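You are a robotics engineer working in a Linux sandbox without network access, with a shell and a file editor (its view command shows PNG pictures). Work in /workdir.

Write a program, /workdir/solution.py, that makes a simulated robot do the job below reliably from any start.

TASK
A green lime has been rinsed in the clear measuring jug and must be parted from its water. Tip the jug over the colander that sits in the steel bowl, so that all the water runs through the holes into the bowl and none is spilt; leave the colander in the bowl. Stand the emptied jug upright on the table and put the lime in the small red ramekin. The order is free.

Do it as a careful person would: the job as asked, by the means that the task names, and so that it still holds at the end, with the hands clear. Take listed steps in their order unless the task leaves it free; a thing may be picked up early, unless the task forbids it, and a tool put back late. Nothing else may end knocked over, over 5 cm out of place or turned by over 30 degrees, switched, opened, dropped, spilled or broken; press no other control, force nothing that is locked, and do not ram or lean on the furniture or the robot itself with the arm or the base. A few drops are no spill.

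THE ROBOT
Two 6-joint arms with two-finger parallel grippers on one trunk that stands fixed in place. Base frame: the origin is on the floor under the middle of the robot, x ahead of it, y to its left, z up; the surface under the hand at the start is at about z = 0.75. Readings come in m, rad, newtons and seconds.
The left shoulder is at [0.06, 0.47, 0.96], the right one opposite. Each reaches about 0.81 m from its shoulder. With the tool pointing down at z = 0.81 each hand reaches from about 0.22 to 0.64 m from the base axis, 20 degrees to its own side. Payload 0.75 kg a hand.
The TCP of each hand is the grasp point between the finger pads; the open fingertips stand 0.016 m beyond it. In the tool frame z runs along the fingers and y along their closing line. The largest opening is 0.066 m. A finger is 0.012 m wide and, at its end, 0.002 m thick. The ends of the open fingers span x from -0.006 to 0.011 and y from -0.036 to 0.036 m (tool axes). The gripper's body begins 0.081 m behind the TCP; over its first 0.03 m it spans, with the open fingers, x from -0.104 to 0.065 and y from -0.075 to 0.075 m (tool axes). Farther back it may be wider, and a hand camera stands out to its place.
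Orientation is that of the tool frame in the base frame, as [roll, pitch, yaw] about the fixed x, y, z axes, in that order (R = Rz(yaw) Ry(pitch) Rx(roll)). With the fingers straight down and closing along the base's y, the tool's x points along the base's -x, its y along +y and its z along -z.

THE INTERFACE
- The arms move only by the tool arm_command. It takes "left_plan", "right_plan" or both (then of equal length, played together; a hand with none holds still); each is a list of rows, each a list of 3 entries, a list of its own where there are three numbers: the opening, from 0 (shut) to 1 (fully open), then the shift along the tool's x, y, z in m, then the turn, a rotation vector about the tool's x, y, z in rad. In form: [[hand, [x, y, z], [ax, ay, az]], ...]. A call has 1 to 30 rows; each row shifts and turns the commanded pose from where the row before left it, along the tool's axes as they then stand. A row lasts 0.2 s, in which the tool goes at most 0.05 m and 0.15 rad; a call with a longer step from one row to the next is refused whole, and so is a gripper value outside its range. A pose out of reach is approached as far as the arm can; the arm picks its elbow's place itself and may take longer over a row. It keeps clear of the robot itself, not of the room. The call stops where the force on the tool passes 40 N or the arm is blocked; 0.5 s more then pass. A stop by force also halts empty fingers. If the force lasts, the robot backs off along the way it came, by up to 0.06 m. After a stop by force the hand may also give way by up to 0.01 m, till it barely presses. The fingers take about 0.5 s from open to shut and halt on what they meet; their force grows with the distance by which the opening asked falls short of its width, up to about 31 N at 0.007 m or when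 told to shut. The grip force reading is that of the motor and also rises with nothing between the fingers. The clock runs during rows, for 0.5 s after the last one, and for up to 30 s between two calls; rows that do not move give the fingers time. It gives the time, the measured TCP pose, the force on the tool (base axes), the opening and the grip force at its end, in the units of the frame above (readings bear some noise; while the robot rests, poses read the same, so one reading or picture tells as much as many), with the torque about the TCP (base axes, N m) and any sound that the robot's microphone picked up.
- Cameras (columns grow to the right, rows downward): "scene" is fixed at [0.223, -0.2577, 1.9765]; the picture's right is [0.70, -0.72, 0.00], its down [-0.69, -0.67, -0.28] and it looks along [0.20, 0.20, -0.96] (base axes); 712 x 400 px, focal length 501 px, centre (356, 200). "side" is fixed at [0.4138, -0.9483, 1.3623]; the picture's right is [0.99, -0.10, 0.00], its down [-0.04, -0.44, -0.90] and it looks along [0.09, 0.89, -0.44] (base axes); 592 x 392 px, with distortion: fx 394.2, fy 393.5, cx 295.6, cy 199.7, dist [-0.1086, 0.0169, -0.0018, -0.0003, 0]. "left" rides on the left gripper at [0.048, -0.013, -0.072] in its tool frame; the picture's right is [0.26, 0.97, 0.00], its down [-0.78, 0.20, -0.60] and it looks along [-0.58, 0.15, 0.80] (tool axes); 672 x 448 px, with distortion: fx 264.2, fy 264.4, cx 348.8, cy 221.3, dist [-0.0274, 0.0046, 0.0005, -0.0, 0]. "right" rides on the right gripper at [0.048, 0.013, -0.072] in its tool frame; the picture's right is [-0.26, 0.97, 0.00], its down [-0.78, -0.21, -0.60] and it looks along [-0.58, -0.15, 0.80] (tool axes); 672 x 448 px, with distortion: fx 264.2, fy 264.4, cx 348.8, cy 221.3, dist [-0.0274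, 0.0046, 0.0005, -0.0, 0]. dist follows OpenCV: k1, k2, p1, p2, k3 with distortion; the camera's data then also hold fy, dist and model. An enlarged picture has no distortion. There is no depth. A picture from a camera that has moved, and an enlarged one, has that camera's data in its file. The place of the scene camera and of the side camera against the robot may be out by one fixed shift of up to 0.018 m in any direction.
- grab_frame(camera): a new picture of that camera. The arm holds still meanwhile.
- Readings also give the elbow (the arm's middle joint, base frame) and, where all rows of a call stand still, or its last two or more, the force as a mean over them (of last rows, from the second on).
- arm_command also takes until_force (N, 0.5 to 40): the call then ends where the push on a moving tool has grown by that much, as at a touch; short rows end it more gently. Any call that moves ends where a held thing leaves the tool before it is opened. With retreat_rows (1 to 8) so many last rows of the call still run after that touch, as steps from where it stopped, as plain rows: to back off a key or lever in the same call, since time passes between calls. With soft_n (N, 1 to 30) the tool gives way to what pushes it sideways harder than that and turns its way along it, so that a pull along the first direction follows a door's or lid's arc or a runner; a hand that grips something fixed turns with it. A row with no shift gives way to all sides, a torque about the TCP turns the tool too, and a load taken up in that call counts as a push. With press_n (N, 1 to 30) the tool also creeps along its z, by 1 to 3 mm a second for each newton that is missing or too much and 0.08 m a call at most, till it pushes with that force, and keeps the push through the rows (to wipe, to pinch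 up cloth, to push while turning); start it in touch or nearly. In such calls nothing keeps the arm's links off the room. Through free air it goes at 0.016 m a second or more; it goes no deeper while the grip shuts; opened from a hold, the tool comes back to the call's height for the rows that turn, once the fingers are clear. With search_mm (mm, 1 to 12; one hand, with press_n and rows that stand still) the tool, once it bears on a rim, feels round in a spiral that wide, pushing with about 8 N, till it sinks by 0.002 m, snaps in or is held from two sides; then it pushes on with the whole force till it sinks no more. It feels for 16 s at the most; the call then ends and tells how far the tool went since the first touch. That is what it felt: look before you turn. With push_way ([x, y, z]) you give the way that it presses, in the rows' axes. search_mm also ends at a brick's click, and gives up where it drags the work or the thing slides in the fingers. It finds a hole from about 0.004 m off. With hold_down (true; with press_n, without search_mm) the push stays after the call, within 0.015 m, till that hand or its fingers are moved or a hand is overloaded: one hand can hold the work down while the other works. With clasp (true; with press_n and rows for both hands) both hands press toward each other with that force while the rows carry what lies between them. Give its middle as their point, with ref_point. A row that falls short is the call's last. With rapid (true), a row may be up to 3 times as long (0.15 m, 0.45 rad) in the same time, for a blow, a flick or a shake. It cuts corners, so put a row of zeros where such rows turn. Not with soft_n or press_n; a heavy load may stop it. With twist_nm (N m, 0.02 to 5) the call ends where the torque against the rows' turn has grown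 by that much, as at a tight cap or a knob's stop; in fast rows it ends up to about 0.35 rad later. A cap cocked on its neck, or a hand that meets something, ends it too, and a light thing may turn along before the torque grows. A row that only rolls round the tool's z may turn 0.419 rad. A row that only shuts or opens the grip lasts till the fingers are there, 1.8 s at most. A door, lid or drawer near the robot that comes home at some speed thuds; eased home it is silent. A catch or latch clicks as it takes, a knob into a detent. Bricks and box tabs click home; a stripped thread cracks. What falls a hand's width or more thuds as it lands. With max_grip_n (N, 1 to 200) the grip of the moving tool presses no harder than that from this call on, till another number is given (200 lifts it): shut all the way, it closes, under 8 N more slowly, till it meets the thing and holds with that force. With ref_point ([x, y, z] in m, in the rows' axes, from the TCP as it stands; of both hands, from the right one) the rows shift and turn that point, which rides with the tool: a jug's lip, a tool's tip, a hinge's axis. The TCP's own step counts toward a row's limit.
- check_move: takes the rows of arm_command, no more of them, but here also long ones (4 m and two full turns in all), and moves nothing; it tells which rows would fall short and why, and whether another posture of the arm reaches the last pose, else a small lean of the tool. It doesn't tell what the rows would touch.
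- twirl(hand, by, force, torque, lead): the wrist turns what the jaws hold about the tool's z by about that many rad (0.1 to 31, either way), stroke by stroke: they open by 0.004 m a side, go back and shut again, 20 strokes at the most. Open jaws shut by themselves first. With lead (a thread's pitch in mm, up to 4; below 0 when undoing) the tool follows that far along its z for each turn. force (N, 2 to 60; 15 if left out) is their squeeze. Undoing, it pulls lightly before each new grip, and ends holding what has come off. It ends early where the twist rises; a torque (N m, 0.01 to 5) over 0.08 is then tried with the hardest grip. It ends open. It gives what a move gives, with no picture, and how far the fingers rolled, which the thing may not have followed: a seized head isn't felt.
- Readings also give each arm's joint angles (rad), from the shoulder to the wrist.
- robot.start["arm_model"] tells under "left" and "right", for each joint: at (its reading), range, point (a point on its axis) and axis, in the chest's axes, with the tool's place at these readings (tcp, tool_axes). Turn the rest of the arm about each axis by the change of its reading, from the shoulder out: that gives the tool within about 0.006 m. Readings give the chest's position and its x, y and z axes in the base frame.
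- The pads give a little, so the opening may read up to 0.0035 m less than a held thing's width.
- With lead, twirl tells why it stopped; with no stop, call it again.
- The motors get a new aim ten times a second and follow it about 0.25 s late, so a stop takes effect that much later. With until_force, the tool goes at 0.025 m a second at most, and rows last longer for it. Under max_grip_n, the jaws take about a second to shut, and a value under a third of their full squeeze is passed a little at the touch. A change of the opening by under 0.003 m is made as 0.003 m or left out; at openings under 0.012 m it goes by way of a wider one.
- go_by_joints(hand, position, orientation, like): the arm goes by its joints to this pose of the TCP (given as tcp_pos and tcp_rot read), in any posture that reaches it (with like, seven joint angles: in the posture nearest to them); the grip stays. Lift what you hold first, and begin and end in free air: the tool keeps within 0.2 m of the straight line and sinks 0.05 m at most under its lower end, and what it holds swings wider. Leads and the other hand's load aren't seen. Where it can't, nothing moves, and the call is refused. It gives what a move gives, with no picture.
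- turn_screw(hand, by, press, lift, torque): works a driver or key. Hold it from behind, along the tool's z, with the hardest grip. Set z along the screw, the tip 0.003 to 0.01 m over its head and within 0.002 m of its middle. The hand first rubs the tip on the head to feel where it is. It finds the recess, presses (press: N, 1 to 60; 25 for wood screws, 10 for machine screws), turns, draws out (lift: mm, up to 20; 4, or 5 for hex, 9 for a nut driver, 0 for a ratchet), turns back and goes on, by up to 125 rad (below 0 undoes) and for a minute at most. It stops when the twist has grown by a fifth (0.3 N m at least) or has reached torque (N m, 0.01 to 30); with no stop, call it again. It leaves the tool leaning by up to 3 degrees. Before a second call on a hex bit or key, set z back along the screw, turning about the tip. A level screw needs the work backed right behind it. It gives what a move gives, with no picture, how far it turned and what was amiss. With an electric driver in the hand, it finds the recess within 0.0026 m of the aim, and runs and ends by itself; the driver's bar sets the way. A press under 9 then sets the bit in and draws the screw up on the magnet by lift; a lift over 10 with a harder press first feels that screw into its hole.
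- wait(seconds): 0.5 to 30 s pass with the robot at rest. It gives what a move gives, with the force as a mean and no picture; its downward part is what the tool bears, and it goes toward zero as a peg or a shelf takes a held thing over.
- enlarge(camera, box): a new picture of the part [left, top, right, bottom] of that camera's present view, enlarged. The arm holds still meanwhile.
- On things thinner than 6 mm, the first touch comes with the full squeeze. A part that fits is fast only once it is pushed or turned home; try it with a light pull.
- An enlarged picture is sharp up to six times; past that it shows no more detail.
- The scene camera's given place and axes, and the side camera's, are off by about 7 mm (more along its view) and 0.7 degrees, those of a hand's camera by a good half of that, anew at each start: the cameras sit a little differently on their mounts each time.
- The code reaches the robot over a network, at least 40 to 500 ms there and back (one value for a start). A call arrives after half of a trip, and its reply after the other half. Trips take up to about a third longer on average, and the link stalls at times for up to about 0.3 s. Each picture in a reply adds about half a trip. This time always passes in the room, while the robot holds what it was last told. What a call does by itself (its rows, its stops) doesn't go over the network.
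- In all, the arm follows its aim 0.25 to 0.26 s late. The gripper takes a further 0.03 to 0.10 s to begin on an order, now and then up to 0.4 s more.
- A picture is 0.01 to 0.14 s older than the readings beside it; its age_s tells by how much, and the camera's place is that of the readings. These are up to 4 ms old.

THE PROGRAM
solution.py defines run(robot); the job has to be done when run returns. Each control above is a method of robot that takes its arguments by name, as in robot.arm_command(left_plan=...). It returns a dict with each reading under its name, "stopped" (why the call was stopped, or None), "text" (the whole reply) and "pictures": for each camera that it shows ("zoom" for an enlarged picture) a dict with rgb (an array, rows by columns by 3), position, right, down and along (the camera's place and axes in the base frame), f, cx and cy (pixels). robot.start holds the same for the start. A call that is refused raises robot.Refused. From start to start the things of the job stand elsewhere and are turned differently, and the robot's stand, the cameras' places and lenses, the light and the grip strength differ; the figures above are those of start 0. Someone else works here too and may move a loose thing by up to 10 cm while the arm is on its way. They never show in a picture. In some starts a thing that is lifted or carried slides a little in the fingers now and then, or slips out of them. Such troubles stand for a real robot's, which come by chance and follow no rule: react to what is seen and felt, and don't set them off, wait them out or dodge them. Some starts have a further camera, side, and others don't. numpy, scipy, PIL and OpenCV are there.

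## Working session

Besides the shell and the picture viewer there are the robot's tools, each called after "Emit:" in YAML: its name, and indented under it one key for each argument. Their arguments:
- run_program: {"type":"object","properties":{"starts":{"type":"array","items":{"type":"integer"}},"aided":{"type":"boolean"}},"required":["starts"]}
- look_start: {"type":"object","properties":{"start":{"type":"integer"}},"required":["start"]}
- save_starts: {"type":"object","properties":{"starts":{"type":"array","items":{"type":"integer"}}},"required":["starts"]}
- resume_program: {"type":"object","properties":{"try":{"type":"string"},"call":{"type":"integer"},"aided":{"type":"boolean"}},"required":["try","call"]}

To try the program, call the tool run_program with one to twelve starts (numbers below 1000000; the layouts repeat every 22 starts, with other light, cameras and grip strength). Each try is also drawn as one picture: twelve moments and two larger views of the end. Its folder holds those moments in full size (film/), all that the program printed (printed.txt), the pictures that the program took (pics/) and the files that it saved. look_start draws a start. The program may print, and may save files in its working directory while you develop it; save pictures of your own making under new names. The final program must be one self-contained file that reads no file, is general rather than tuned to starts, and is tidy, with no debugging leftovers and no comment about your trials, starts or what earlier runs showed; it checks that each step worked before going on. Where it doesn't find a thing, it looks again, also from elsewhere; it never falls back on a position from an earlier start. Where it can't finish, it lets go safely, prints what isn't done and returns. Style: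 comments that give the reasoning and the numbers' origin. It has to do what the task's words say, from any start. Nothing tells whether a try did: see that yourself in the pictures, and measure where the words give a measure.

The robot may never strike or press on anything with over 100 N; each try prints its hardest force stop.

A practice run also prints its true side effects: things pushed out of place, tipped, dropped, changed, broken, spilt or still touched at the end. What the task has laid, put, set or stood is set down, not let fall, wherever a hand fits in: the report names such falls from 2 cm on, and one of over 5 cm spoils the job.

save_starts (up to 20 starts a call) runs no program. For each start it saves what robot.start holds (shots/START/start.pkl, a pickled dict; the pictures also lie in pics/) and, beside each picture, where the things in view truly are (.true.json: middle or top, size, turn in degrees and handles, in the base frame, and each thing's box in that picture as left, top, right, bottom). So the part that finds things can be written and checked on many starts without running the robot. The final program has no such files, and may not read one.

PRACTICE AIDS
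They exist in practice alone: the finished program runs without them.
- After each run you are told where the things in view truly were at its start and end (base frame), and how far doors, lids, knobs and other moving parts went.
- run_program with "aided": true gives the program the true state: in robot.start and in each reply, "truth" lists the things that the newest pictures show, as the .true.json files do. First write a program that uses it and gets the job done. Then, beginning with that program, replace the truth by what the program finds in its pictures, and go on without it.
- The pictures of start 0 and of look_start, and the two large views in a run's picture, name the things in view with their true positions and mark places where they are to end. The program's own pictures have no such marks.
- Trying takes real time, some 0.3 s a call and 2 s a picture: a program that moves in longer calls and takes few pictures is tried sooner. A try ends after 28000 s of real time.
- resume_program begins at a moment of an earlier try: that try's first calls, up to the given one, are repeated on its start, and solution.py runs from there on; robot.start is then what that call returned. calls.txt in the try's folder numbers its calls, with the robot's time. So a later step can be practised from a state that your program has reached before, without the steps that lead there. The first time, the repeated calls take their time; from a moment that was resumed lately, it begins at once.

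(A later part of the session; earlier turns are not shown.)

```bash
cd /workdir; sed -n 420,1100p dev/final.py
```

```text
        """Command the poses, leading each by the friction's lag and the sag. False if stopped."""
        before, sent, steps = self.joints(*self.goal), self.sent, []
        for pose in poses:
            q = self.joints(*pose)
            change, before = (q - before)[1:3], q
            moves = abs(change) > 0.002
            if moves.any():  # a resting joint goes with the other, or their frictions would fight
                self.sense[1:3] = np.sign(np.where(moves, change, change[::-1]))
            p, R = self.pose_of(q + self.sense * self.LAG)
            p, R = p + self.sag[:3], rotation(self.sag[3:]) @ R
            for p, R in between(sent, (self.pulled_in(p, R, 0.603), R), 0.048, 0.145):
                steps.append(((p - sent[0]) @ sent[1], rotation_vector(sent[1].T @ R)))
                sent = p, R
        return all(self.command(steps[k:k + 30]) for k in range(0, len(steps), 30))

    def follow(self, way, step=0.03, turn=0.12, learn=True):
        """Go through the poses, by this step and turn a row; learn the sag from the last one."""
        poses = [self.goal]
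        for pose in way:
            poses += between(poses[-1], pose, step, turn)
        poses = poses[1:] + poses[-1:]  # a row at rest lets the arm catch up
        # In a nearly straight arm, friction alone can read as 40 N: one stop proves no obstacle.
        for _ in range(3):
            if self.send(poses):
                break
            poses = poses[min(nearest(poses, self.goal) + 1, len(poses) - 1):]
        else:
            raise Setback(f"the {self.side} arm is blocked")
        self.goal = poses[-1]
        if learn:
            most = np.repeat([0.025, 0.08], 3)  # more than this is contact, not sag
            self.sag = np.clip(self.sag + 0.8 * self.error(), -most, most)

    def go(self, p, R, **pace):
        self.follow([(p, R)], **pace)

    def swing(self, p, R, step=0.045):
        """Go by the joints, which keeps the wrist from flipping on a long way."""
        knots = [self.joints(*self.goal), self.joints(p, R)]
        a, b = knots
        if a[2] < 1 and b[2] > a[2] + 0.02 and b[1] < a[1]:
            # Drawing a nearly straight arm in turns shoulder and elbow against each other, and
            # their frictions add up to a force stop. So the shoulder lifts first.
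            bent = a + (b - a) * min(1, (1.05 - a[2]) / (b[2] - a[2]))
            lifted = (a + bent) / 2
            lifted[1:3] = bent[1] - 0.03, a[2]
            knots = [a, lifted, bent, b]
        way = []
        for a, b in zip(knots, knots[1:]):
            count = int(np.abs(b - a).max() / 0.1) + 1
            way += [self.pose_of(q) for q in np.linspace(a, b, count + 1)[1:]]
        self.follow(way, step=step, turn=0.14)

    def above(self, p, R, height):
        """A position on the way up from a pose, square to the closing line and within reach."""
        up = Z - R[..., 1] * R[..., 2, 1, None]
        return self.pulled_in(p + height * up / up[..., 2:], R, self.REACH)

    def rise(self):
        p, R = self.goal
        if p[2] < FREE_HEIGHT - 0.001:
            heights = np.linspace(0, FREE_HEIGHT - p[2], 7)[1:]
            self.follow([(self.above(p, R, height), R) for height in heights])

    def park(self):
        """Wait beside the work, where the arm hides nothing from the overhead camera."""
        if not self.parked:
            self.rise()
            if not self.holding():
                self.gap = FULL_GAP
            self.swing(np.array([0.29, self.sign * 0.52, 1.12]), aim(self.sign * 0.2, np.pi / 2))
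            self.parked = True

    def open(self, gap):
        self.gap, self.least_width = min(gap, FULL_GAP), 0
        self.command(np.zeros((3, 2, 3)))

    def close(self, least_width, **options):
        self.gap = 0
        self.command(np.zeros((4, 2, 3)), **options)
        if self.width() < least_width:
            raise Setback(f"the {self.side} hand closed on nothing")
        self.least_width = least_width

    def calibrate(self, view):
        """The camera sits some millimetres off its given place; the open fingers show how far."""
        error, score = view.placed(self.mount, self.mount_axes).fit(
            finger_outline, np.zeros(3), [0.012] * 3, 0.002, 0.0005)
        if score > self.mount_score:
            self.mount_error, self.mount_score = error, score

    def look(self):
        """A new picture from the hand's camera, without the fingers and what they hold."""
        view = View(self.robot.grab_frame(camera=self.side)["pictures"][self.side])
        if self.width() > FULL_GAP - 0.002:
            self.calibrate(view)
        p, R = self.pose()
        view.eye = view.eye - R @ self.mount_error
        for side in (-1, 1):
            view.hide(p + finger_points(self.width(), side) @ R.T)
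        if self.holding():
            view.hide(p + (0.005 * Z + LIME_RADII * circle(12)) @ R.T)
        return view

    def in_tool_frame(self, view):
        return view.placed(self.mount - self.mount_error, self.mount_axes)

    def viewpoint(self, target, R, distance, up, across=0.1):
        """The pose that shows the target at this distance, up and across from the picture's
        middle (in focal lengths). Above the middle, the fingers don't hide it."""
        right, down, along = self.mount_axes
        ray = unit(along - up * down + self.sign * across * right)
        p = target - R @ (self.mount + distance * ray)
        p[2] = max(p[2], FREE_HEIGHT)
        return self.pulled_in(p, R, self.REACH), R


# ---------------------------------------------------------------------------------- planning

class Pour:
    """A way to hold the jug and tip it over the colander.

    The jug is too wide for the fingers, so they pinch its wall: `around` from the handle, with
    the hand at `pitch` and the TCP at `depth` below the rim. That side stays on top and dry.
    The water runs out at `sweep` to the right of the line from the shoulder to the bowl. When it
    is out, the jug also rolls about its own axis, so that the lime passes beside the hand.
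    """

    # Well past level, so that the last water and the lime come out.
    TILTS = np.radians([0, 15, 30, 45, 55, 62, 69, 76, 83, 90, 97, 105, 112, 120])
    OVER_BOWL = 3  # index of the tilt at which the jug arrives; a half-full one runs only at 55
    ROLL = np.radians(35)
    ROLLED = np.clip((TILTS - np.radians(83)) / np.radians(37), 0, 1)  # the wall is level at 86
    # How far the lip may be from the colander's middle, to spare the arm's reach. Once water
    # runs, that leaves half of the colander's radius for errors.
    LEEWAY = np.interp(TILTS, np.radians([30, 45, 55, 62, 76, 90]),
                       [1, 0.12, 0.075, 0.06, 0.05, 0.045])
    # The wall's lowest line lies this far from the spout, away from the hand. Up to 33 degrees,
    # the spout still reaches lower than the rest of the rim.
    SKEW = np.radians(25)
    EASY_REACH = 0.57

    def __init__(self, arm, jug, yaw, bowl, around, pitch, sweep):
        self.arm, self.jug, self.yaw, self.bowl = arm, jug, yaw, bowl
        self.around, self.pitch, self.sweep = around, pitch, sweep
        # A deep pinch has more to spare if the jug slides. But flat fingers that slant across the
        # curved wall must not span too much of it.
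        self.depth = min(0.026, 0.015 * np.tan(pitch))

    @classmethod
    def best(cls, arm, jug, yaw, bowl):
        choices = lattice((40, 48, 56, 64), (50, 55, 60, 65, 75), (80, 95, 110, 125))
        pour = min((cls(arm, jug, yaw, bowl, *angles) for angles in np.radians(choices)),
                   key=cls.cost)
        if max(length(arm.wrist(*pose)) for pose in [pour.grasp()] + pour.way()) > 0.605:
            raise Setback("the jug or the bowl is out of reach")
        return pour

    def pinch(self):
        """The tool's pose in the jug's frame: origin in the rim's middle, x towards the spout."""
        R = aim(np.pi / 2 + self.around, self.pitch)
        return (JUG_RIM - 0.003) * R[:, 1] - self.depth * Z, R

    def grasp(self):
        """The tool's pose when the jug stands at its place."""
        (p, R), standing = self.pinch(), rotation(self.yaw * Z)
        return self.jug + standing @ p, standing @ R

    def gate(self):
        """The room that the lime has in the end between the rim and the gripper's crossbar."""
        p, R = self.pinch()
        lowest = (JUG_RIM * rotation((self.SKEW + self.ROLL) * Z) @ X - p) @ R
        return length(lowest - np.clip(lowest, [-0.03, -0.075, -0.115], [0.03, 0.075, -0.081]))

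    def path(self):
        """For each tilt: the tool's position and rotation, and the place of the lip that pours."""
        p, R = self.pinch()
        flow = heading(self.bowl - self.arm.shoulder) - self.sweep
        arrived = np.minimum(self.TILTS / self.TILTS[self.OVER_BOWL], 1)
        swivel = (flow - self.SKEW - self.yaw + np.pi) % (2 * np.pi) - np.pi
        skews = self.SKEW + self.ROLL * self.ROLLED
        jug = Rotation.from_euler("ZYZ", np.stack(
            [self.yaw + self.SKEW + arrived * swivel, self.TILTS, -skews], -1)).as_matrix()
        # The lip is the spout for the water, and more and more the wall's lowest line for the lime.
        spout, lowest = JUG_SPOUT * X, JUG_RIM * yawed(X, skews)[:, 0]
        lip = spout + np.minimum(2 * self.ROLLED, 1)[:, None] * (lowest - spout)
        lip = (jug @ lip[..., None])[..., 0]

        # It goes to 2 cm short of the colander's middle, since water and lime run on a little.
        # Jug and hand stay 2.5 cm above the colander, for the sag and a slide.
        start = flat(self.jug + lip[0])
        end = flat(self.bowl) - 0.02 * rotation(flow * Z) @ X
        hull = np.vstack([JUG_RIM * circle(24), JUG_FOOT * circle(24) - JUG_HEIGHT * Z, spout,
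                          lattice([-JUG_HANDLE], [0], [-0.015, -0.11]),
                          p + hand_points(self.arm.sign) @ R.T])
        height = COLANDER_TOP + 0.025 + lip[:, 2] - (jug[:, 2] @ hull.T).min(1)
        lips = start + np.outer(arrived, end - start) + np.outer(height, Z)

        to_tool, tool = jug @ p - lip, jug @ R
        off = flat(self.arm.pulled_in(lips + to_tool, tool, self.EASY_REACH) - to_tool - self.bowl)
        off *= np.minimum(1, self.LEEWAY / length(off))[:, None]
        lips = flat(self.bowl) + off + np.outer(height, Z)
        return lips + to_tool, tool, lips

    def way(self):
        return list(zip(*self.path()[:2]))

    def cost(self):
        """Roughly the metres of safety that this way gives up."""
        p, R, lips = self.path()
        p, R = (np.concatenate([[first], rest]) for first, rest in zip(self.grasp(), (p, R)))
        q = self.arm.joints(p, R)
        wrist_trouble = (max(0.45 - q[:, 4].min(), 0) / 2  # a straight wrist has to flip
                         + max(q[:, 4].max() - 1.9, 0) + max(abs(q[:, [3, 5]]).max() - 2.7, 0))
        # The lime is 56 mm long, and the jug's weight bends the pinch by a centimetre at the gate.
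        return (2 * max(length(self.arm.wrist(p, R)).max() - self.EASY_REACH, 0)
                + 0.4 * length(flat(lips - self.bowl))[self.OVER_BOWL + 2:].mean()
                + 0.5 * lips[-4, 2]  # the lime's fall, just past level
                + 0.2 * wrist_trouble - 0.7 * self.depth + 2 * max(0.075 - self.gate(), 0)
                + 0.02 * abs(self.pitch - np.radians(65)))  # the camera sees the rim best there

    def measure_depth(self):
        """Update the depth from where the milky wall ends on the dark inner finger."""
        up = self.pinch()[1][2]
        angles = np.radians(np.arange(14, 36, 2))  # the stretch of rim in front of that finger
        rim = JUG_RIM * (np.outer(np.sin(angles), np.cross(up, Y))
                         + np.outer(np.cos(angles) - 0.98, Y))
        depths = np.arange(-0.012, 0.045, 0.001)
        scores = self.arm.in_tool_frame(self.arm.look()).scores(
            lambda places, eye: [(places[:, None] + rim, -up, "dark", 0.3)],
            np.outer(depths, up), 0.001)
        if scores.max() > 0.3:
            self.depth = depths[np.argmax(scores)]


def plan_reach(arm, target, held, gap, obstacles, preference, near=None):
    """The pose that brings the tool's point `held` to the target with the most room to spare.

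    The hand is nearly as wide as the colander and the arm is short, so all leans and rolls are
    tried. preference gives a further cost for each rotation; near keeps within 0.3 rad of one.
    """
    towards = heading(target - arm.shoulder)
    leans = np.vstack([np.zeros(3)] + [lean * circle(16) @ rotation(towards * Z).T
                                       for lean in np.radians(np.arange(7, 43, 7))])
    upright = [aim(towards + roll, np.pi / 2) for roll in np.radians(np.arange(-165, 166, 15))]
    R = (rotation(leans)[:, None] @ np.array(upright)).reshape(-1, 3, 3)
    p = target - R @ held
    q, stretch = arm.joints(p, R), length(arm.wrist(p, R))
    # Within the joints' ranges by a margin, and away from the straight wrist.
    possible = ((stretch < arm.REACH) & (q[:, 1] < -0.18) & (abs(q[:, 3]) < 2)
                & (q[:, 4] > 0.35) & (q[:, 4] < 2) & (abs(q[:, 5]) < 2.85))
    if near is not None:
        possible &= length(rotation_vector(R @ near.T)) < 0.3
    if not possible.any():
        raise Setback(f"the {arm.side} hand cannot reach there")
    p, R, q, stretch = p[possible], R[possible], q[possible], stretch[possible]

    def room(points):
        """The least clearance of these points of the tool on the way down, for each pose."""
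        points = np.hstack([arm.above(p, R, height)[:, None] + points @ R.transpose(0, 2, 1)
                            for height in (0, 0.025, 0.05, 0.08, 0.11)])
        return points, np.min([clearance(points, *obstacle) for obstacle in obstacles], (0, 2))

    body, body_room = room(hand_points(arm.sign))
    finger_room = room(np.vstack([finger_points(gap, side) for side in (-1, 1)]))[1]
    # The body also stays above small things on the table and off the robot's own platform.
    platform = np.hypot(np.maximum(body[..., 0] - 0.18, 0), np.maximum(body[..., 2] - 0.84, 0))
    body_room = np.minimum(body_room, np.minimum(body[..., 2] - 0.82, platform).min(1))
    cost = (np.maximum(0.02 - body_room, 0) + 2 * np.maximum(0.006 - body_room, 0)
            + 1.5 * np.maximum(0.005 - finger_room, 0) + 0.2 * np.maximum(stretch - 0.56, 0)
            + 0.001 * abs(q[:, 5]) + preference(R))
    return p[np.argmin(cost)], R[np.argmin(cost)]


def lean(R):
    return np.arccos(np.clip(-R[:, 2, 2], -1, 1))


# ----------------------------------------------------------------------------------- the job

class Job:
    def __init__(self, robot):
        self.robot = robot
        self.left, self.right = Arm(robot, "left"), Arm(robot, "right")
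        self.pour = None  # how the jug is held
        self.tipped = False
        self.keep_off = []  # where the jug stands, for the search for the lime
        self.pick = None  # the pose in which the lime was taken
        self.bowl = None  # its place as the left hand saw it

    def attempt(self, step):
        """Repeat a step, each time with a fresh look, till it sees that its work is done."""
        for _ in range(ROUNDS):
            try:
                self.clear()
                if step():
                    return True
            except Setback as why:
                print(f"Setback: {why}.")
        return False

    def clear(self):
        """Stand the jug down if it is held, and take both hands out of the way."""
        if self.right.holding():
            self.stand_jug()
        self.left.park()
        self.right.park()

    def let_go(self):
        """True if the hands are empty; else lay the lime back where it came from."""
        arm = self.left
        if not arm.holding():
            return True
        p, R = self.pick
        arm.swing(arm.above(p, R, FREE_HEIGHT - p[2]), R)
        arm.follow([(arm.above(p, R, height), R) for height in (0.08, 0.05, 0.025, 0.005)])
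        arm.open(FULL_GAP)
        return False

    # Finding things

    def zoom(self, view, place, radius):
        """An enlarged part of the overhead camera's view, around a place."""
        size = np.array(view.visible.shape[::-1])
        half = size / size[1] * radius * view.focal / ((place - view.eye) @ view.axes[2])
        middle = np.clip(view.pixels(place), 0, size)
        box = np.r_[np.maximum(middle - half, 0), np.minimum(middle + half, size)].astype(int)
        return View(self.robot.enlarge(camera="scene", box=box.tolist())["pictures"]["zoom"])

    def overhead(self):
        return View(self.robot.grab_frame(camera="scene")["pictures"]["scene"])

    def spot(self, thing, avoid, arm=None):
        """Search all that the arms can reach, from overhead or from a hand where it is."""
        view, avoid = arm.look() if arm else self.overhead(), list(avoid)
        for _ in range(3):
            guess = view.fit(thing.outline, [0.5, 0, thing.height], [0.35, 0.55, 0],
                             thing.step, 0.004, avoid)[0]
            # A hand's camera is close already, but reads degrees off, and so the height too.
            close = view if arm else self.zoom(view, guess, thing.radius)
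            place, score = close.fit(thing.outline, guess, [0.024, 0.024, 0.024 if arm else 0],
                                     0.006, 0.003)
            if score > thing.enough:
                return Sighting(place, close)
            avoid.append((guess, 0.06))
        return None

    def find(self, thing, avoid=()):
        """Look from overhead, then from each hand, held high at two places."""
        found = self.spot(thing, avoid)
        for arm in (self.right, self.left):
            for y in (0.35, 0.1):
                if found is None:
                    arm.swing(np.array([0.25, arm.sign * y, 1.12]), aim(0, np.pi / 2))
                    found = self.spot(thing, avoid, arm)
            arm.park()
        if found is None:
            raise Setback(f"the {thing.name} is nowhere to be seen")
        return found

    def survey(self):
        bowl = self.find(BOWL)
        return bowl, self.find(RAMEKIN, [(bowl.place, BOWL_RIM + 0.02)])

    @staticmethod
    def look_down(arm, place):
        """A view of a place and 15 cm around it, from as steeply above as the arm easily gets."""
        for pitch in np.radians([90, 80, 70, 60, 50]):
            pose = arm.viewpoint(flat(place) + 0.84 * Z, aim(heading(place - arm.shoulder), pitch),
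                                 0.28, 0.2)
            if length(arm.wrist(*pose)) < 0.56:
                break
        arm.swing(*pose)
        return arm.look()

    # The jug

    def drain(self):
        """True if the jug has been tipped, stands upright and the lime is out; else tip it."""
        bowl, ramekin = self.survey()
        jug = self.find(EMPTY_JUG if self.tipped else FULL_JUG,
                        [(bowl.place, BOWL_RIM + 0.03), (ramekin.place, 0.09)])
        self.keep_off = [(jug.place, JUG_HANDLE)]
        if self.tipped and (self.lime_in_colander(bowl) or self.spot(LIME, self.keep_off)):
            return True
        self.plan_pour(jug, bowl)
        self.take_jug()
        self.tip_jug(bowl.place)
        self.stand_jug()
        return False

    def plan_pour(self, jug, bowl):
        """The overhead camera may be 4 cm off, so the hand takes its own look at both things."""
        arm = self.right
        yaw = jug.view.fit(jug_outline, [*jug.place, 0], [0.003, 0.003, 0, np.pi],
                           0.003, 0.0015)[0][3]
        aim_at = measure(self.look_down(arm, bowl.place), "bowl", bowl_outline, bowl.place,
                         [0.06, 0.06, 0.016], 0.008, 0.002, 0.25)
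        place = jug.place + flat(aim_at - bowl.place)
        towards = heading(Pour.best(arm, place, yaw, aim_at).grasp()[1][:, 2])
        arm.swing(*arm.viewpoint(place, aim(towards, np.radians(80)), 0.21, 0.3))
        view = arm.look()
        place = measure(view, "jug", rim_outline, place, [0.06, 0.06, 0.012], 0.006, 0.0015, 0.3)
        yaw = view.fit(jug_outline, [*place, yaw], [0, 0, 0, 0.5], 0.003, 0.0015)[0][3]
        self.pour = Pour.best(arm, place, yaw, aim_at)

    def take_jug(self):
        arm, pour = self.right, self.pour
        p, R = pour.grasp()
        arm.go(p - 0.11 * R[:, 2], R)  # the last place that shows the whole rim
        pour.jug = measure(arm.look(), "jug", rim_outline, pour.jug, [0.021, 0.021, 0.012],
                           0.003, 0.0015, 0.2)
        # The rim's seen height and its known one each meet the fingers within about 5 mm.
        pour.jug[2] = (pour.jug[2] + JUG_TOP) / 2
        p, R = pour.grasp()
        arm.go(p - 0.05 * R[:, 2], R)
        arm.go(p, R, step=0.02, learn=False)
        if length(arm.error()[:3]) > 0.012:
            raise Setback("a finger met the jug's rim")
        arm.close(0.001)  # the wall reads 2 mm or more
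        arm.go(p + 0.03 * Z, R, step=0.015)
        self.check_hold()

    def check_hold(self):
        """The pads reach 16 mm past the TCP, so a hold 12 mm deep can still take a slide."""
        self.pour.measure_depth()
        if self.pour.depth < 0.012:
            raise Setback("the jug has slid too far down the fingers")

    def tip_jug(self, bowl_seen):
        arm, pour = self.right, self.pour
        way = pour.way()
        arm.follow(way[:1])
        arm.follow(way[1:pour.OVER_BOWL + 1], step=0.025, turn=0.08)
        self.check_hold()
        # Last chance before water runs. The arm leaves enough of the bowl in view from overhead.
        bowl, score = self.zoom(self.overhead(), bowl_seen, 0.25).fit(
            bowl_outline, bowl_seen, [0.12, 0.12, 0], 0.006, 0.0015)
        if score > BOWL.enough and length(bowl - bowl_seen) > 0.015:
            raise Setback("the bowl has been moved")
        # At 12 degrees a second the colander drains as fast as it is filled. The break at 83
        # degrees is there to correct the sag before the lime rolls.
        way = pour.way()
        arm.follow(way[pour.OVER_BOWL + 1:9], step=0.02, turn=0.045)
        arm.follow(way[9:], step=0.02, turn=0.04)
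        self.robot.wait(seconds=2)  # for the last drops
        self.tipped = True

    def stand_jug(self):
        """Bring the jug back from wherever it is and let go of it on the table."""
        arm, pour = self.right, self.pour
        way = pour.way()
        reached = nearest(way, arm.pose())
        if reached > 0:
            arm.follow(way[2:reached][::-1], turn=0.1)
            arm.swing(*way[0], step=0.035)
            pour.measure_depth()
        p, R = pour.grasp()
        if arm.goal[0][2] > p[2] + 0.045:
            arm.go(p + 0.045 * Z, R, step=0.025)
        arm.go(p + 0.03 * Z, R)
        # Friction hides the jug's weight in the force reading. But in small steps the free arm
        # keeps within 2 mm of its goal, so a lag of 5 mm means that the table bears the jug.
        for height in np.arange(0.024, -0.03, -0.006):
            arm.go(p + height * Z, R, learn=False)
            if arm.error()[2] < -0.005:
                break
        arm.goal = arm.pose()[0], R
        arm.open(0.025)  # the jug settles on its foot while the fingers still guard it
        arm.open(FULL_GAP)
        arm.rise()

    # The lime

    def serve(self):
        """True if the lime lies in the ramekin; else put it there."""
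        bowl, ramekin = self.survey()
        if not self.left.holding():
            if lime_near(ramekin.view, ramekin.place, LIME_ON_TABLE + 0.004, 0.025):
                return True
            self.take_lime(bowl, ramekin)
        self.place_lime(bowl.place, ramekin.place)
        return False

    @staticmethod
    def lime_in_colander(bowl):
        return lime_near(bowl.view, bowl.place, LIME_IN_COLANDER, 0.08)

    def take_lime(self, bowl, ramekin):
        arm, held = self.left, 0.005 * Z  # the pads' middle lies a little beyond the TCP
        lime, view = self.lime_in_colander(bowl) or self.find(LIME, self.keep_off)
        yaw = view.fit(lime_outline, [*lime, 0], [0.004, 0.004, 0, 1.5], 0.002, 0.001,
                       lever=0.008)[0][3]
        others = [(bowl.place - flat(lime), BOWL_SECTION),
                  (ramekin.place - flat(lime), RAMEKIN_SECTION)]
        height = lime[2]

        def across_the_lime(R):
            """Its long axis nearly fills the open fingers."""
            along = R[:, :, 1] @ rotation(yaw * Z) @ X
            span = 2 * np.hypot(LIME_RADII[1], 0.018 * along)
            return 2 * (span - 2 * LIME_RADII[1]) + 0.01 * lean(R)

        def plan(near=None):
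            """The other things keep their places around the lime, wherever the hand sees it."""
            obstacles = [(place + lime - height * Z, section) for place, section in others]
            return plan_reach(arm, lime, held, FULL_GAP, obstacles, across_the_lime, near)

        def look_closely():
            return measure(arm.look(), "lime", lime_outline, [*lime, yaw], [0.024, 0.024, 0.018, 0],
                           0.003, 0.001, 0.2)[:3]

        lime = measure(self.look_down(arm, lime), "lime", lime_outline, lime, [0.12, 0.12, 0],
                       0.005, 0.0025, 0.25)
        p, R = plan()
        arm.swing(arm.above(p, R, 0.14), R)
        arm.go(arm.above(p, R, 0.08), R)
        lime = look_closely()
        p, R = plan(near=R)
        arm.go(arm.above(p, R, 0.045), R)
        lime = look_closely()
        p = lime - R @ held
        arm.go(arm.above(p, R, 0.025), R)
        arm.go(p, R, step=0.015, learn=False)
        self.pick, self.bowl = (p, R), others[0][0] + lime - height * Z
        arm.close(0.035, max_grip_n=15)  # it reads 41 mm or more; 15 N hold it without a bruise
        arm.rise()

    def place_lime(self, bowl_seen, ramekin):
        arm = self.left
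        gap = arm.width() + 0.008  # the pads give by 3.5 mm; the rest frees the lime

        def sink(held):
            """How far below the rim the lime's middle goes. The wedge-shaped fingers must have room
            to open, with 3 mm to spare; from there, the lime has 8 to 15 mm left to the bottom."""
            tips = (RAMEKIN_INSIDE - gap / 2 - 0.002) / 0.45 - 0.003
            return np.clip(tips - (0.016 - held[2]), 0.002, 0.008) * Z

        def plan(held, bowl, near=None):
            return plan_reach(arm, ramekin - sink(held), held, gap, [(bowl, BOWL_SECTION)],
                              lambda R: 0.04 * lean(R), near)

        R = plan(0.005 * Z, bowl_seen)[1]
        arm.swing(*arm.viewpoint(ramekin, R, 0.24, 0.4, across=-0.5))  # beside the held lime
        view = arm.look()
        ramekin = measure(view, "ramekin", ramekin_outline, ramekin, [0.12, 0.12, 0],
                          0.004, 0.002, 0.25)
        ramekin = measure(view, "ramekin", ramekin_outline, ramekin, [0.016, 0.016, 0.02],
                          0.002, 0.001, 0.3)
        held, score = arm.in_tool_frame(view).fit(lime_outline, [0, 0, 0.005, 0],
                                                  [0.012, 0, 0.012, 1.5], 0.003, 0.001, lever=0.008)
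        held = held[:3] if score > 0.3 else 0.005 * Z
        p, R = plan(held, self.bowl, near=R)
        for height in (0.11, 0.05):
            arm.go(arm.above(p, R, height), R)
            ramekin = measure(arm.look(), "ramekin", ramekin_outline, ramekin, [0.02, 0.02, 0.012],
                              0.002, 0.001, 0.3)
            p = ramekin - sink(held) - R @ held
        arm.go(arm.above(p, R, 0.025), R)
        arm.go(p, R, step=0.015, learn=False)
        arm.open(gap)
        for height in (0.005, 0.01, 0.015):
            if arm.width() < gap - 0.002:  # wedged: they would lift the ramekin with them
                arm.open(arm.width())
                arm.go(arm.above(p, R, height), R, learn=False)
                arm.open(gap)
        arm.rise()


def run(robot):
    job = Job(robot)
    steps = {"emptying the jug over the colander and standing it upright": job.drain,
             "putting the lime in the ramekin": job.serve,
             "taking the hands clear": job.let_go}
    undone = [name for name, step in steps.items() if not job.attempt(step)]
    print("Not done: " + "; ".join(undone) + "." if undone else "Done.")
```

```bash
cd /workdir; ls runs | tail -30; ls runs/012_start17 runs/012_start17/pics | head -80; cat dev/lg.py; cat dev/devtail.py
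```

```text
009_start20
009_start21
009_start26
009_start33
010_start0
010_start1
011_start0
011_start1
011_start10
011_start11
011_start2
011_start3
011_start4
011_start5
011_start6
011_start7
011_start8
011_start9
012_start0
012_start11
012_start12
012_start13
012_start14
012_start15
012_start16
012_start17
012_start3
012_start5
012_start7
012_start9
runs/012_start17:
calls.txt
film
film.png
fits.pkl
log.txt
pics
printed.txt
solution.py
v00.jpg
v01.jpg
v02.jpg
v03.jpg
v04.jpg
v05.jpg
v06.jpg
v07.jpg
v08.jpg
v09.jpg
v10.jpg
v12.jpg
v13.jpg
v14.jpg
v15.jpg
v16.jpg
v17.jpg
v18.jpg
v19.jpg
v20.jpg
v24.jpg
v26.jpg
v27.jpg
v28.jpg
v29.jpg
v30.jpg
v31.jpg
v32.jpg
v33.jpg
v34.jpg
v35.jpg
v36.jpg
v37.jpg
v38.jpg
v39.jpg
v40.jpg
v41.jpg
v42.jpg
v43.jpg
v44.jpg
v45.jpg

runs/012_start17/pics:
000_left.json
000_left.png
000_right.json
000_right.png
000_scene.json
000_scene.png
000_side.json
000_side.png
004_scene.json
004_scene.png
005_zoom.json
005_zoom.png
006_scene.json
006_scene.png
007_zoom.json
007_zoom.png
008_scene.json
008_scene.png
009_zoom.json
009_zoom.png
012_right.json
012_right.png
014_right.json
014_right.png
016_right.json
016_right.png
022_right.json
022_right.png
import sys,re
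# compact log: run, from, to pattern
f=f'/workdir/runs/{sys.argv[1]}/log.txt'; keys=sys.argv[2].split(',') if len(sys.argv)>2 else ['measuri','lime']
t0=float(sys.argv[3]) if len(sys.argv)>3 else 0; t1=float(sys.argv[4]) if len(sys.argv)>4 else 1e9
t=0;last=None
for l in open(f):
    l=l.rstrip()
    m=re.match(r't=([\d.]+)',l)
    if m: t=float(m.group(1))
    if l.startswith('  TRUE'):
        d=eval(l[7:]); d={k:v for k,v in d.items() if k in keys}
        if d==last: continue
        last=d; l='     T '+' '.join(f'{k[:3]}{v[0]} y{v[1]:.0f} t{v[2]}' for k,v in d.items())
    if 'calibrate' in l or 'spot<find bowl' in l or 'spot<find ram' in l: continue
    l=re.sub(r' +',' ',l); l=re.sub(r' [\d.]+s$','',l)
    if t0<=t<=t1: print(l[:190])


# ======== development logger (not part of the final program) ========
import builtins as _b, pickle as _pk, sys as _sys, time as _time
np.set_printoptions(precision=4,suppress=True,linewidth=220)
def _log(*a):
    with open('log.txt','a') as f: _b.print(*a,file=f)
def print(*a): _b.print(*a); _log('PRINT',*a)
_T={}; _N=[0]
_init=View.__init__
def _vinit(self,picture):
    _init(self,picture); rgb=picture['rgb']
    if picture.get('dist') is not None:
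        rgb=cv2.undistort(rgb,np.array([[picture['f'],0,picture['cx']],[0,picture['fy'],picture['cy']],[0,0,1.]]),np.array(picture['dist'],float))
    self.im=rgb[:,:,::-1].copy(); self.png=cv2.imencode('.jpg',self.im,[cv2.IMWRITE_JPEG_QUALITY,98,cv2.IMWRITE_JPEG_SAMPLING_FACTOR,cv2.IMWRITE_JPEG_SAMPLING_FACTOR_444])[1]; self.no=_N[0]; _N[0]+=1; self.who=[]
View.__init__=_vinit
_fit=View.fit
_NAMES={'bowl_outline':'steel mixing bowl','ramekin_outline':'ramekin','lime_outline':'lime','jug_outline':'measuring jug','rim_outline':'measuring jug','full_jug_outline':'measuring jug'}
def _callers():
    f=_sys._getframe(2); out=[]
    while f and len(out)<2:
        if f.f_code.co_name not in('measure','go','swing','rise','_follow','<lambda>'): out.append(f.f_code.co_name)
        f=f.f_back
    return '<'.join(out)
def _vfit(self,outline,guess,reach,*a,**k):
    t=_time.process_time(); place,score=_fit(self,outline,guess,reach,*a,**k); n=outline.__name__; err=''
    T=_T.get(_NAMES.get(n))
    if T and abs(place[2])>0.3:
        c=np.array(T['centre'],float)
        if 'jug' in n or 'rim' in n: c=c-0.015*rotation(np.radians(T['yaw'])*Z)@X+0.073*Z
        if 'bowl' in n: c[2]=BOWL_TOP
        if 'ramekin' in n: c[2]+=0.023
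        err='err %s'%np.round(1000*(place[:3]-c))
    _log(f'  FIT v{self.no} {_callers()} {n} {place} score {score:.2f} {err} {_time.process_time()-t:.1f}s')
    P=np.hstack([p[0] for p in outline(place[None],self.eye)])[0]
    for u in self.pixels(P): cv2.circle(self.im,(int(u[0]*16),int(u[1]*16)),20,(255,0,255) if score>0.2 else (255,255,0),-1,cv2.LINE_AA,4)
    cv2.imwrite(f'v{self.no:02d}.jpg',self.im)
    with open('fits.pkl','ab') as f: _pk.dump(dict(no=self.no,who=_callers(),outline=n,guess=np.array(guess,float),reach=reach,a=a,k=k,place=place,score=score,eye=self.eye,axes=self.axes,focal=self.focal,middle=self.middle,visible=cv2.imencode('.png',(self.visible*255).astype(np.uint8))[1],png=self.png,truth=dict(_T)),f)
    return place,score
View.fit=_vfit
_fol=Arm.follow
def _follow(self,way,*a,**k):
    _fol(self,way,*a,**k); r=self.reading; h=self.side; e=self.error()
    _log(f"t={r['t']} {h[0]} {_callers()} p={self.pose()[0]} e={np.round(e[:3]*1000,1)} {np.round(np.degrees(e[3:]),1)} sag={np.round(self.sag[:3]*1000)} D={length(self.wrist(*self.goal)):.3f} F={length(np.array(r[h+'_ft_force'])):.0f} w={self.width()}")
Arm.follow=_follow
_md=Pour.measure_depth
def _mdepth(self):
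    d=self.depth; _md(self); _log(f'  DEPTH {d:.3f} -> {self.depth:.3f} gate {self.gate():.3f}',np.degrees([self.around,self.pitch,self.sweep]))
Pour.measure_depth=_mdepth
_pr=plan_reach
def plan_reach(arm,target,held,gap,obstacles,preference,near=None):
    p,R=_pr(arm,target,held,gap,obstacles,preference,near)
    room=lambda P:min(clearance(arm.above(p,R,h)+P@R.T,*o).min() for o in obstacles for h in(0,0.025,0.05,0.08,0.11))
    _log('  PLAN body %.3f fingers %.3f D %.3f lean %.0f roll %.0f pref %.3f'%(room(hand_points(arm.sign)),room(np.vstack([finger_points(gap,s) for s in(-1,1)])),length(arm.wrist(p,R)),np.degrees(lean(R[None])[0]),np.degrees(arm.joints(p,R)[5]),preference(R[None])[0]))
    return p,R
class _Robot:
    def __init__(s,r): s.r=r; s.start=r.start; s.Refused=r.Refused; _T.update({t['name']:t for t in r.start.get('truth',[])})
    def __getattr__(s,n):
        def call(**k):
            r=getattr(s.r,n)(**k)
            if r.get('truth'):
                _T.update({t['name']:t for t in r['truth']})
                _log('  TRUE',{t['name'][:7]:(t['centre'],t['yaw'],t['tilt']) for t in r['truth'] if t['name'] in('lime','measuring jug','colander','ramekin')})
            if r.get('stopped'): _log('  STOPPED',r['stopped'])
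            if r.get('heard'): _log('  HEARD',r['heard'])
            if n=='arm_command':
                for h in('left','right'):
                    rows=k.get(h+'_plan')
                    if rows and not np.any([x[1] for x in rows]): _log('  GRIP',h,round(rows[0][0]*0.066,4),r[h+'_grip_width'],r[h+'_grip_force'])
            return r
        return call
_run=run
def run(robot): _run(_Robot(robot))
```

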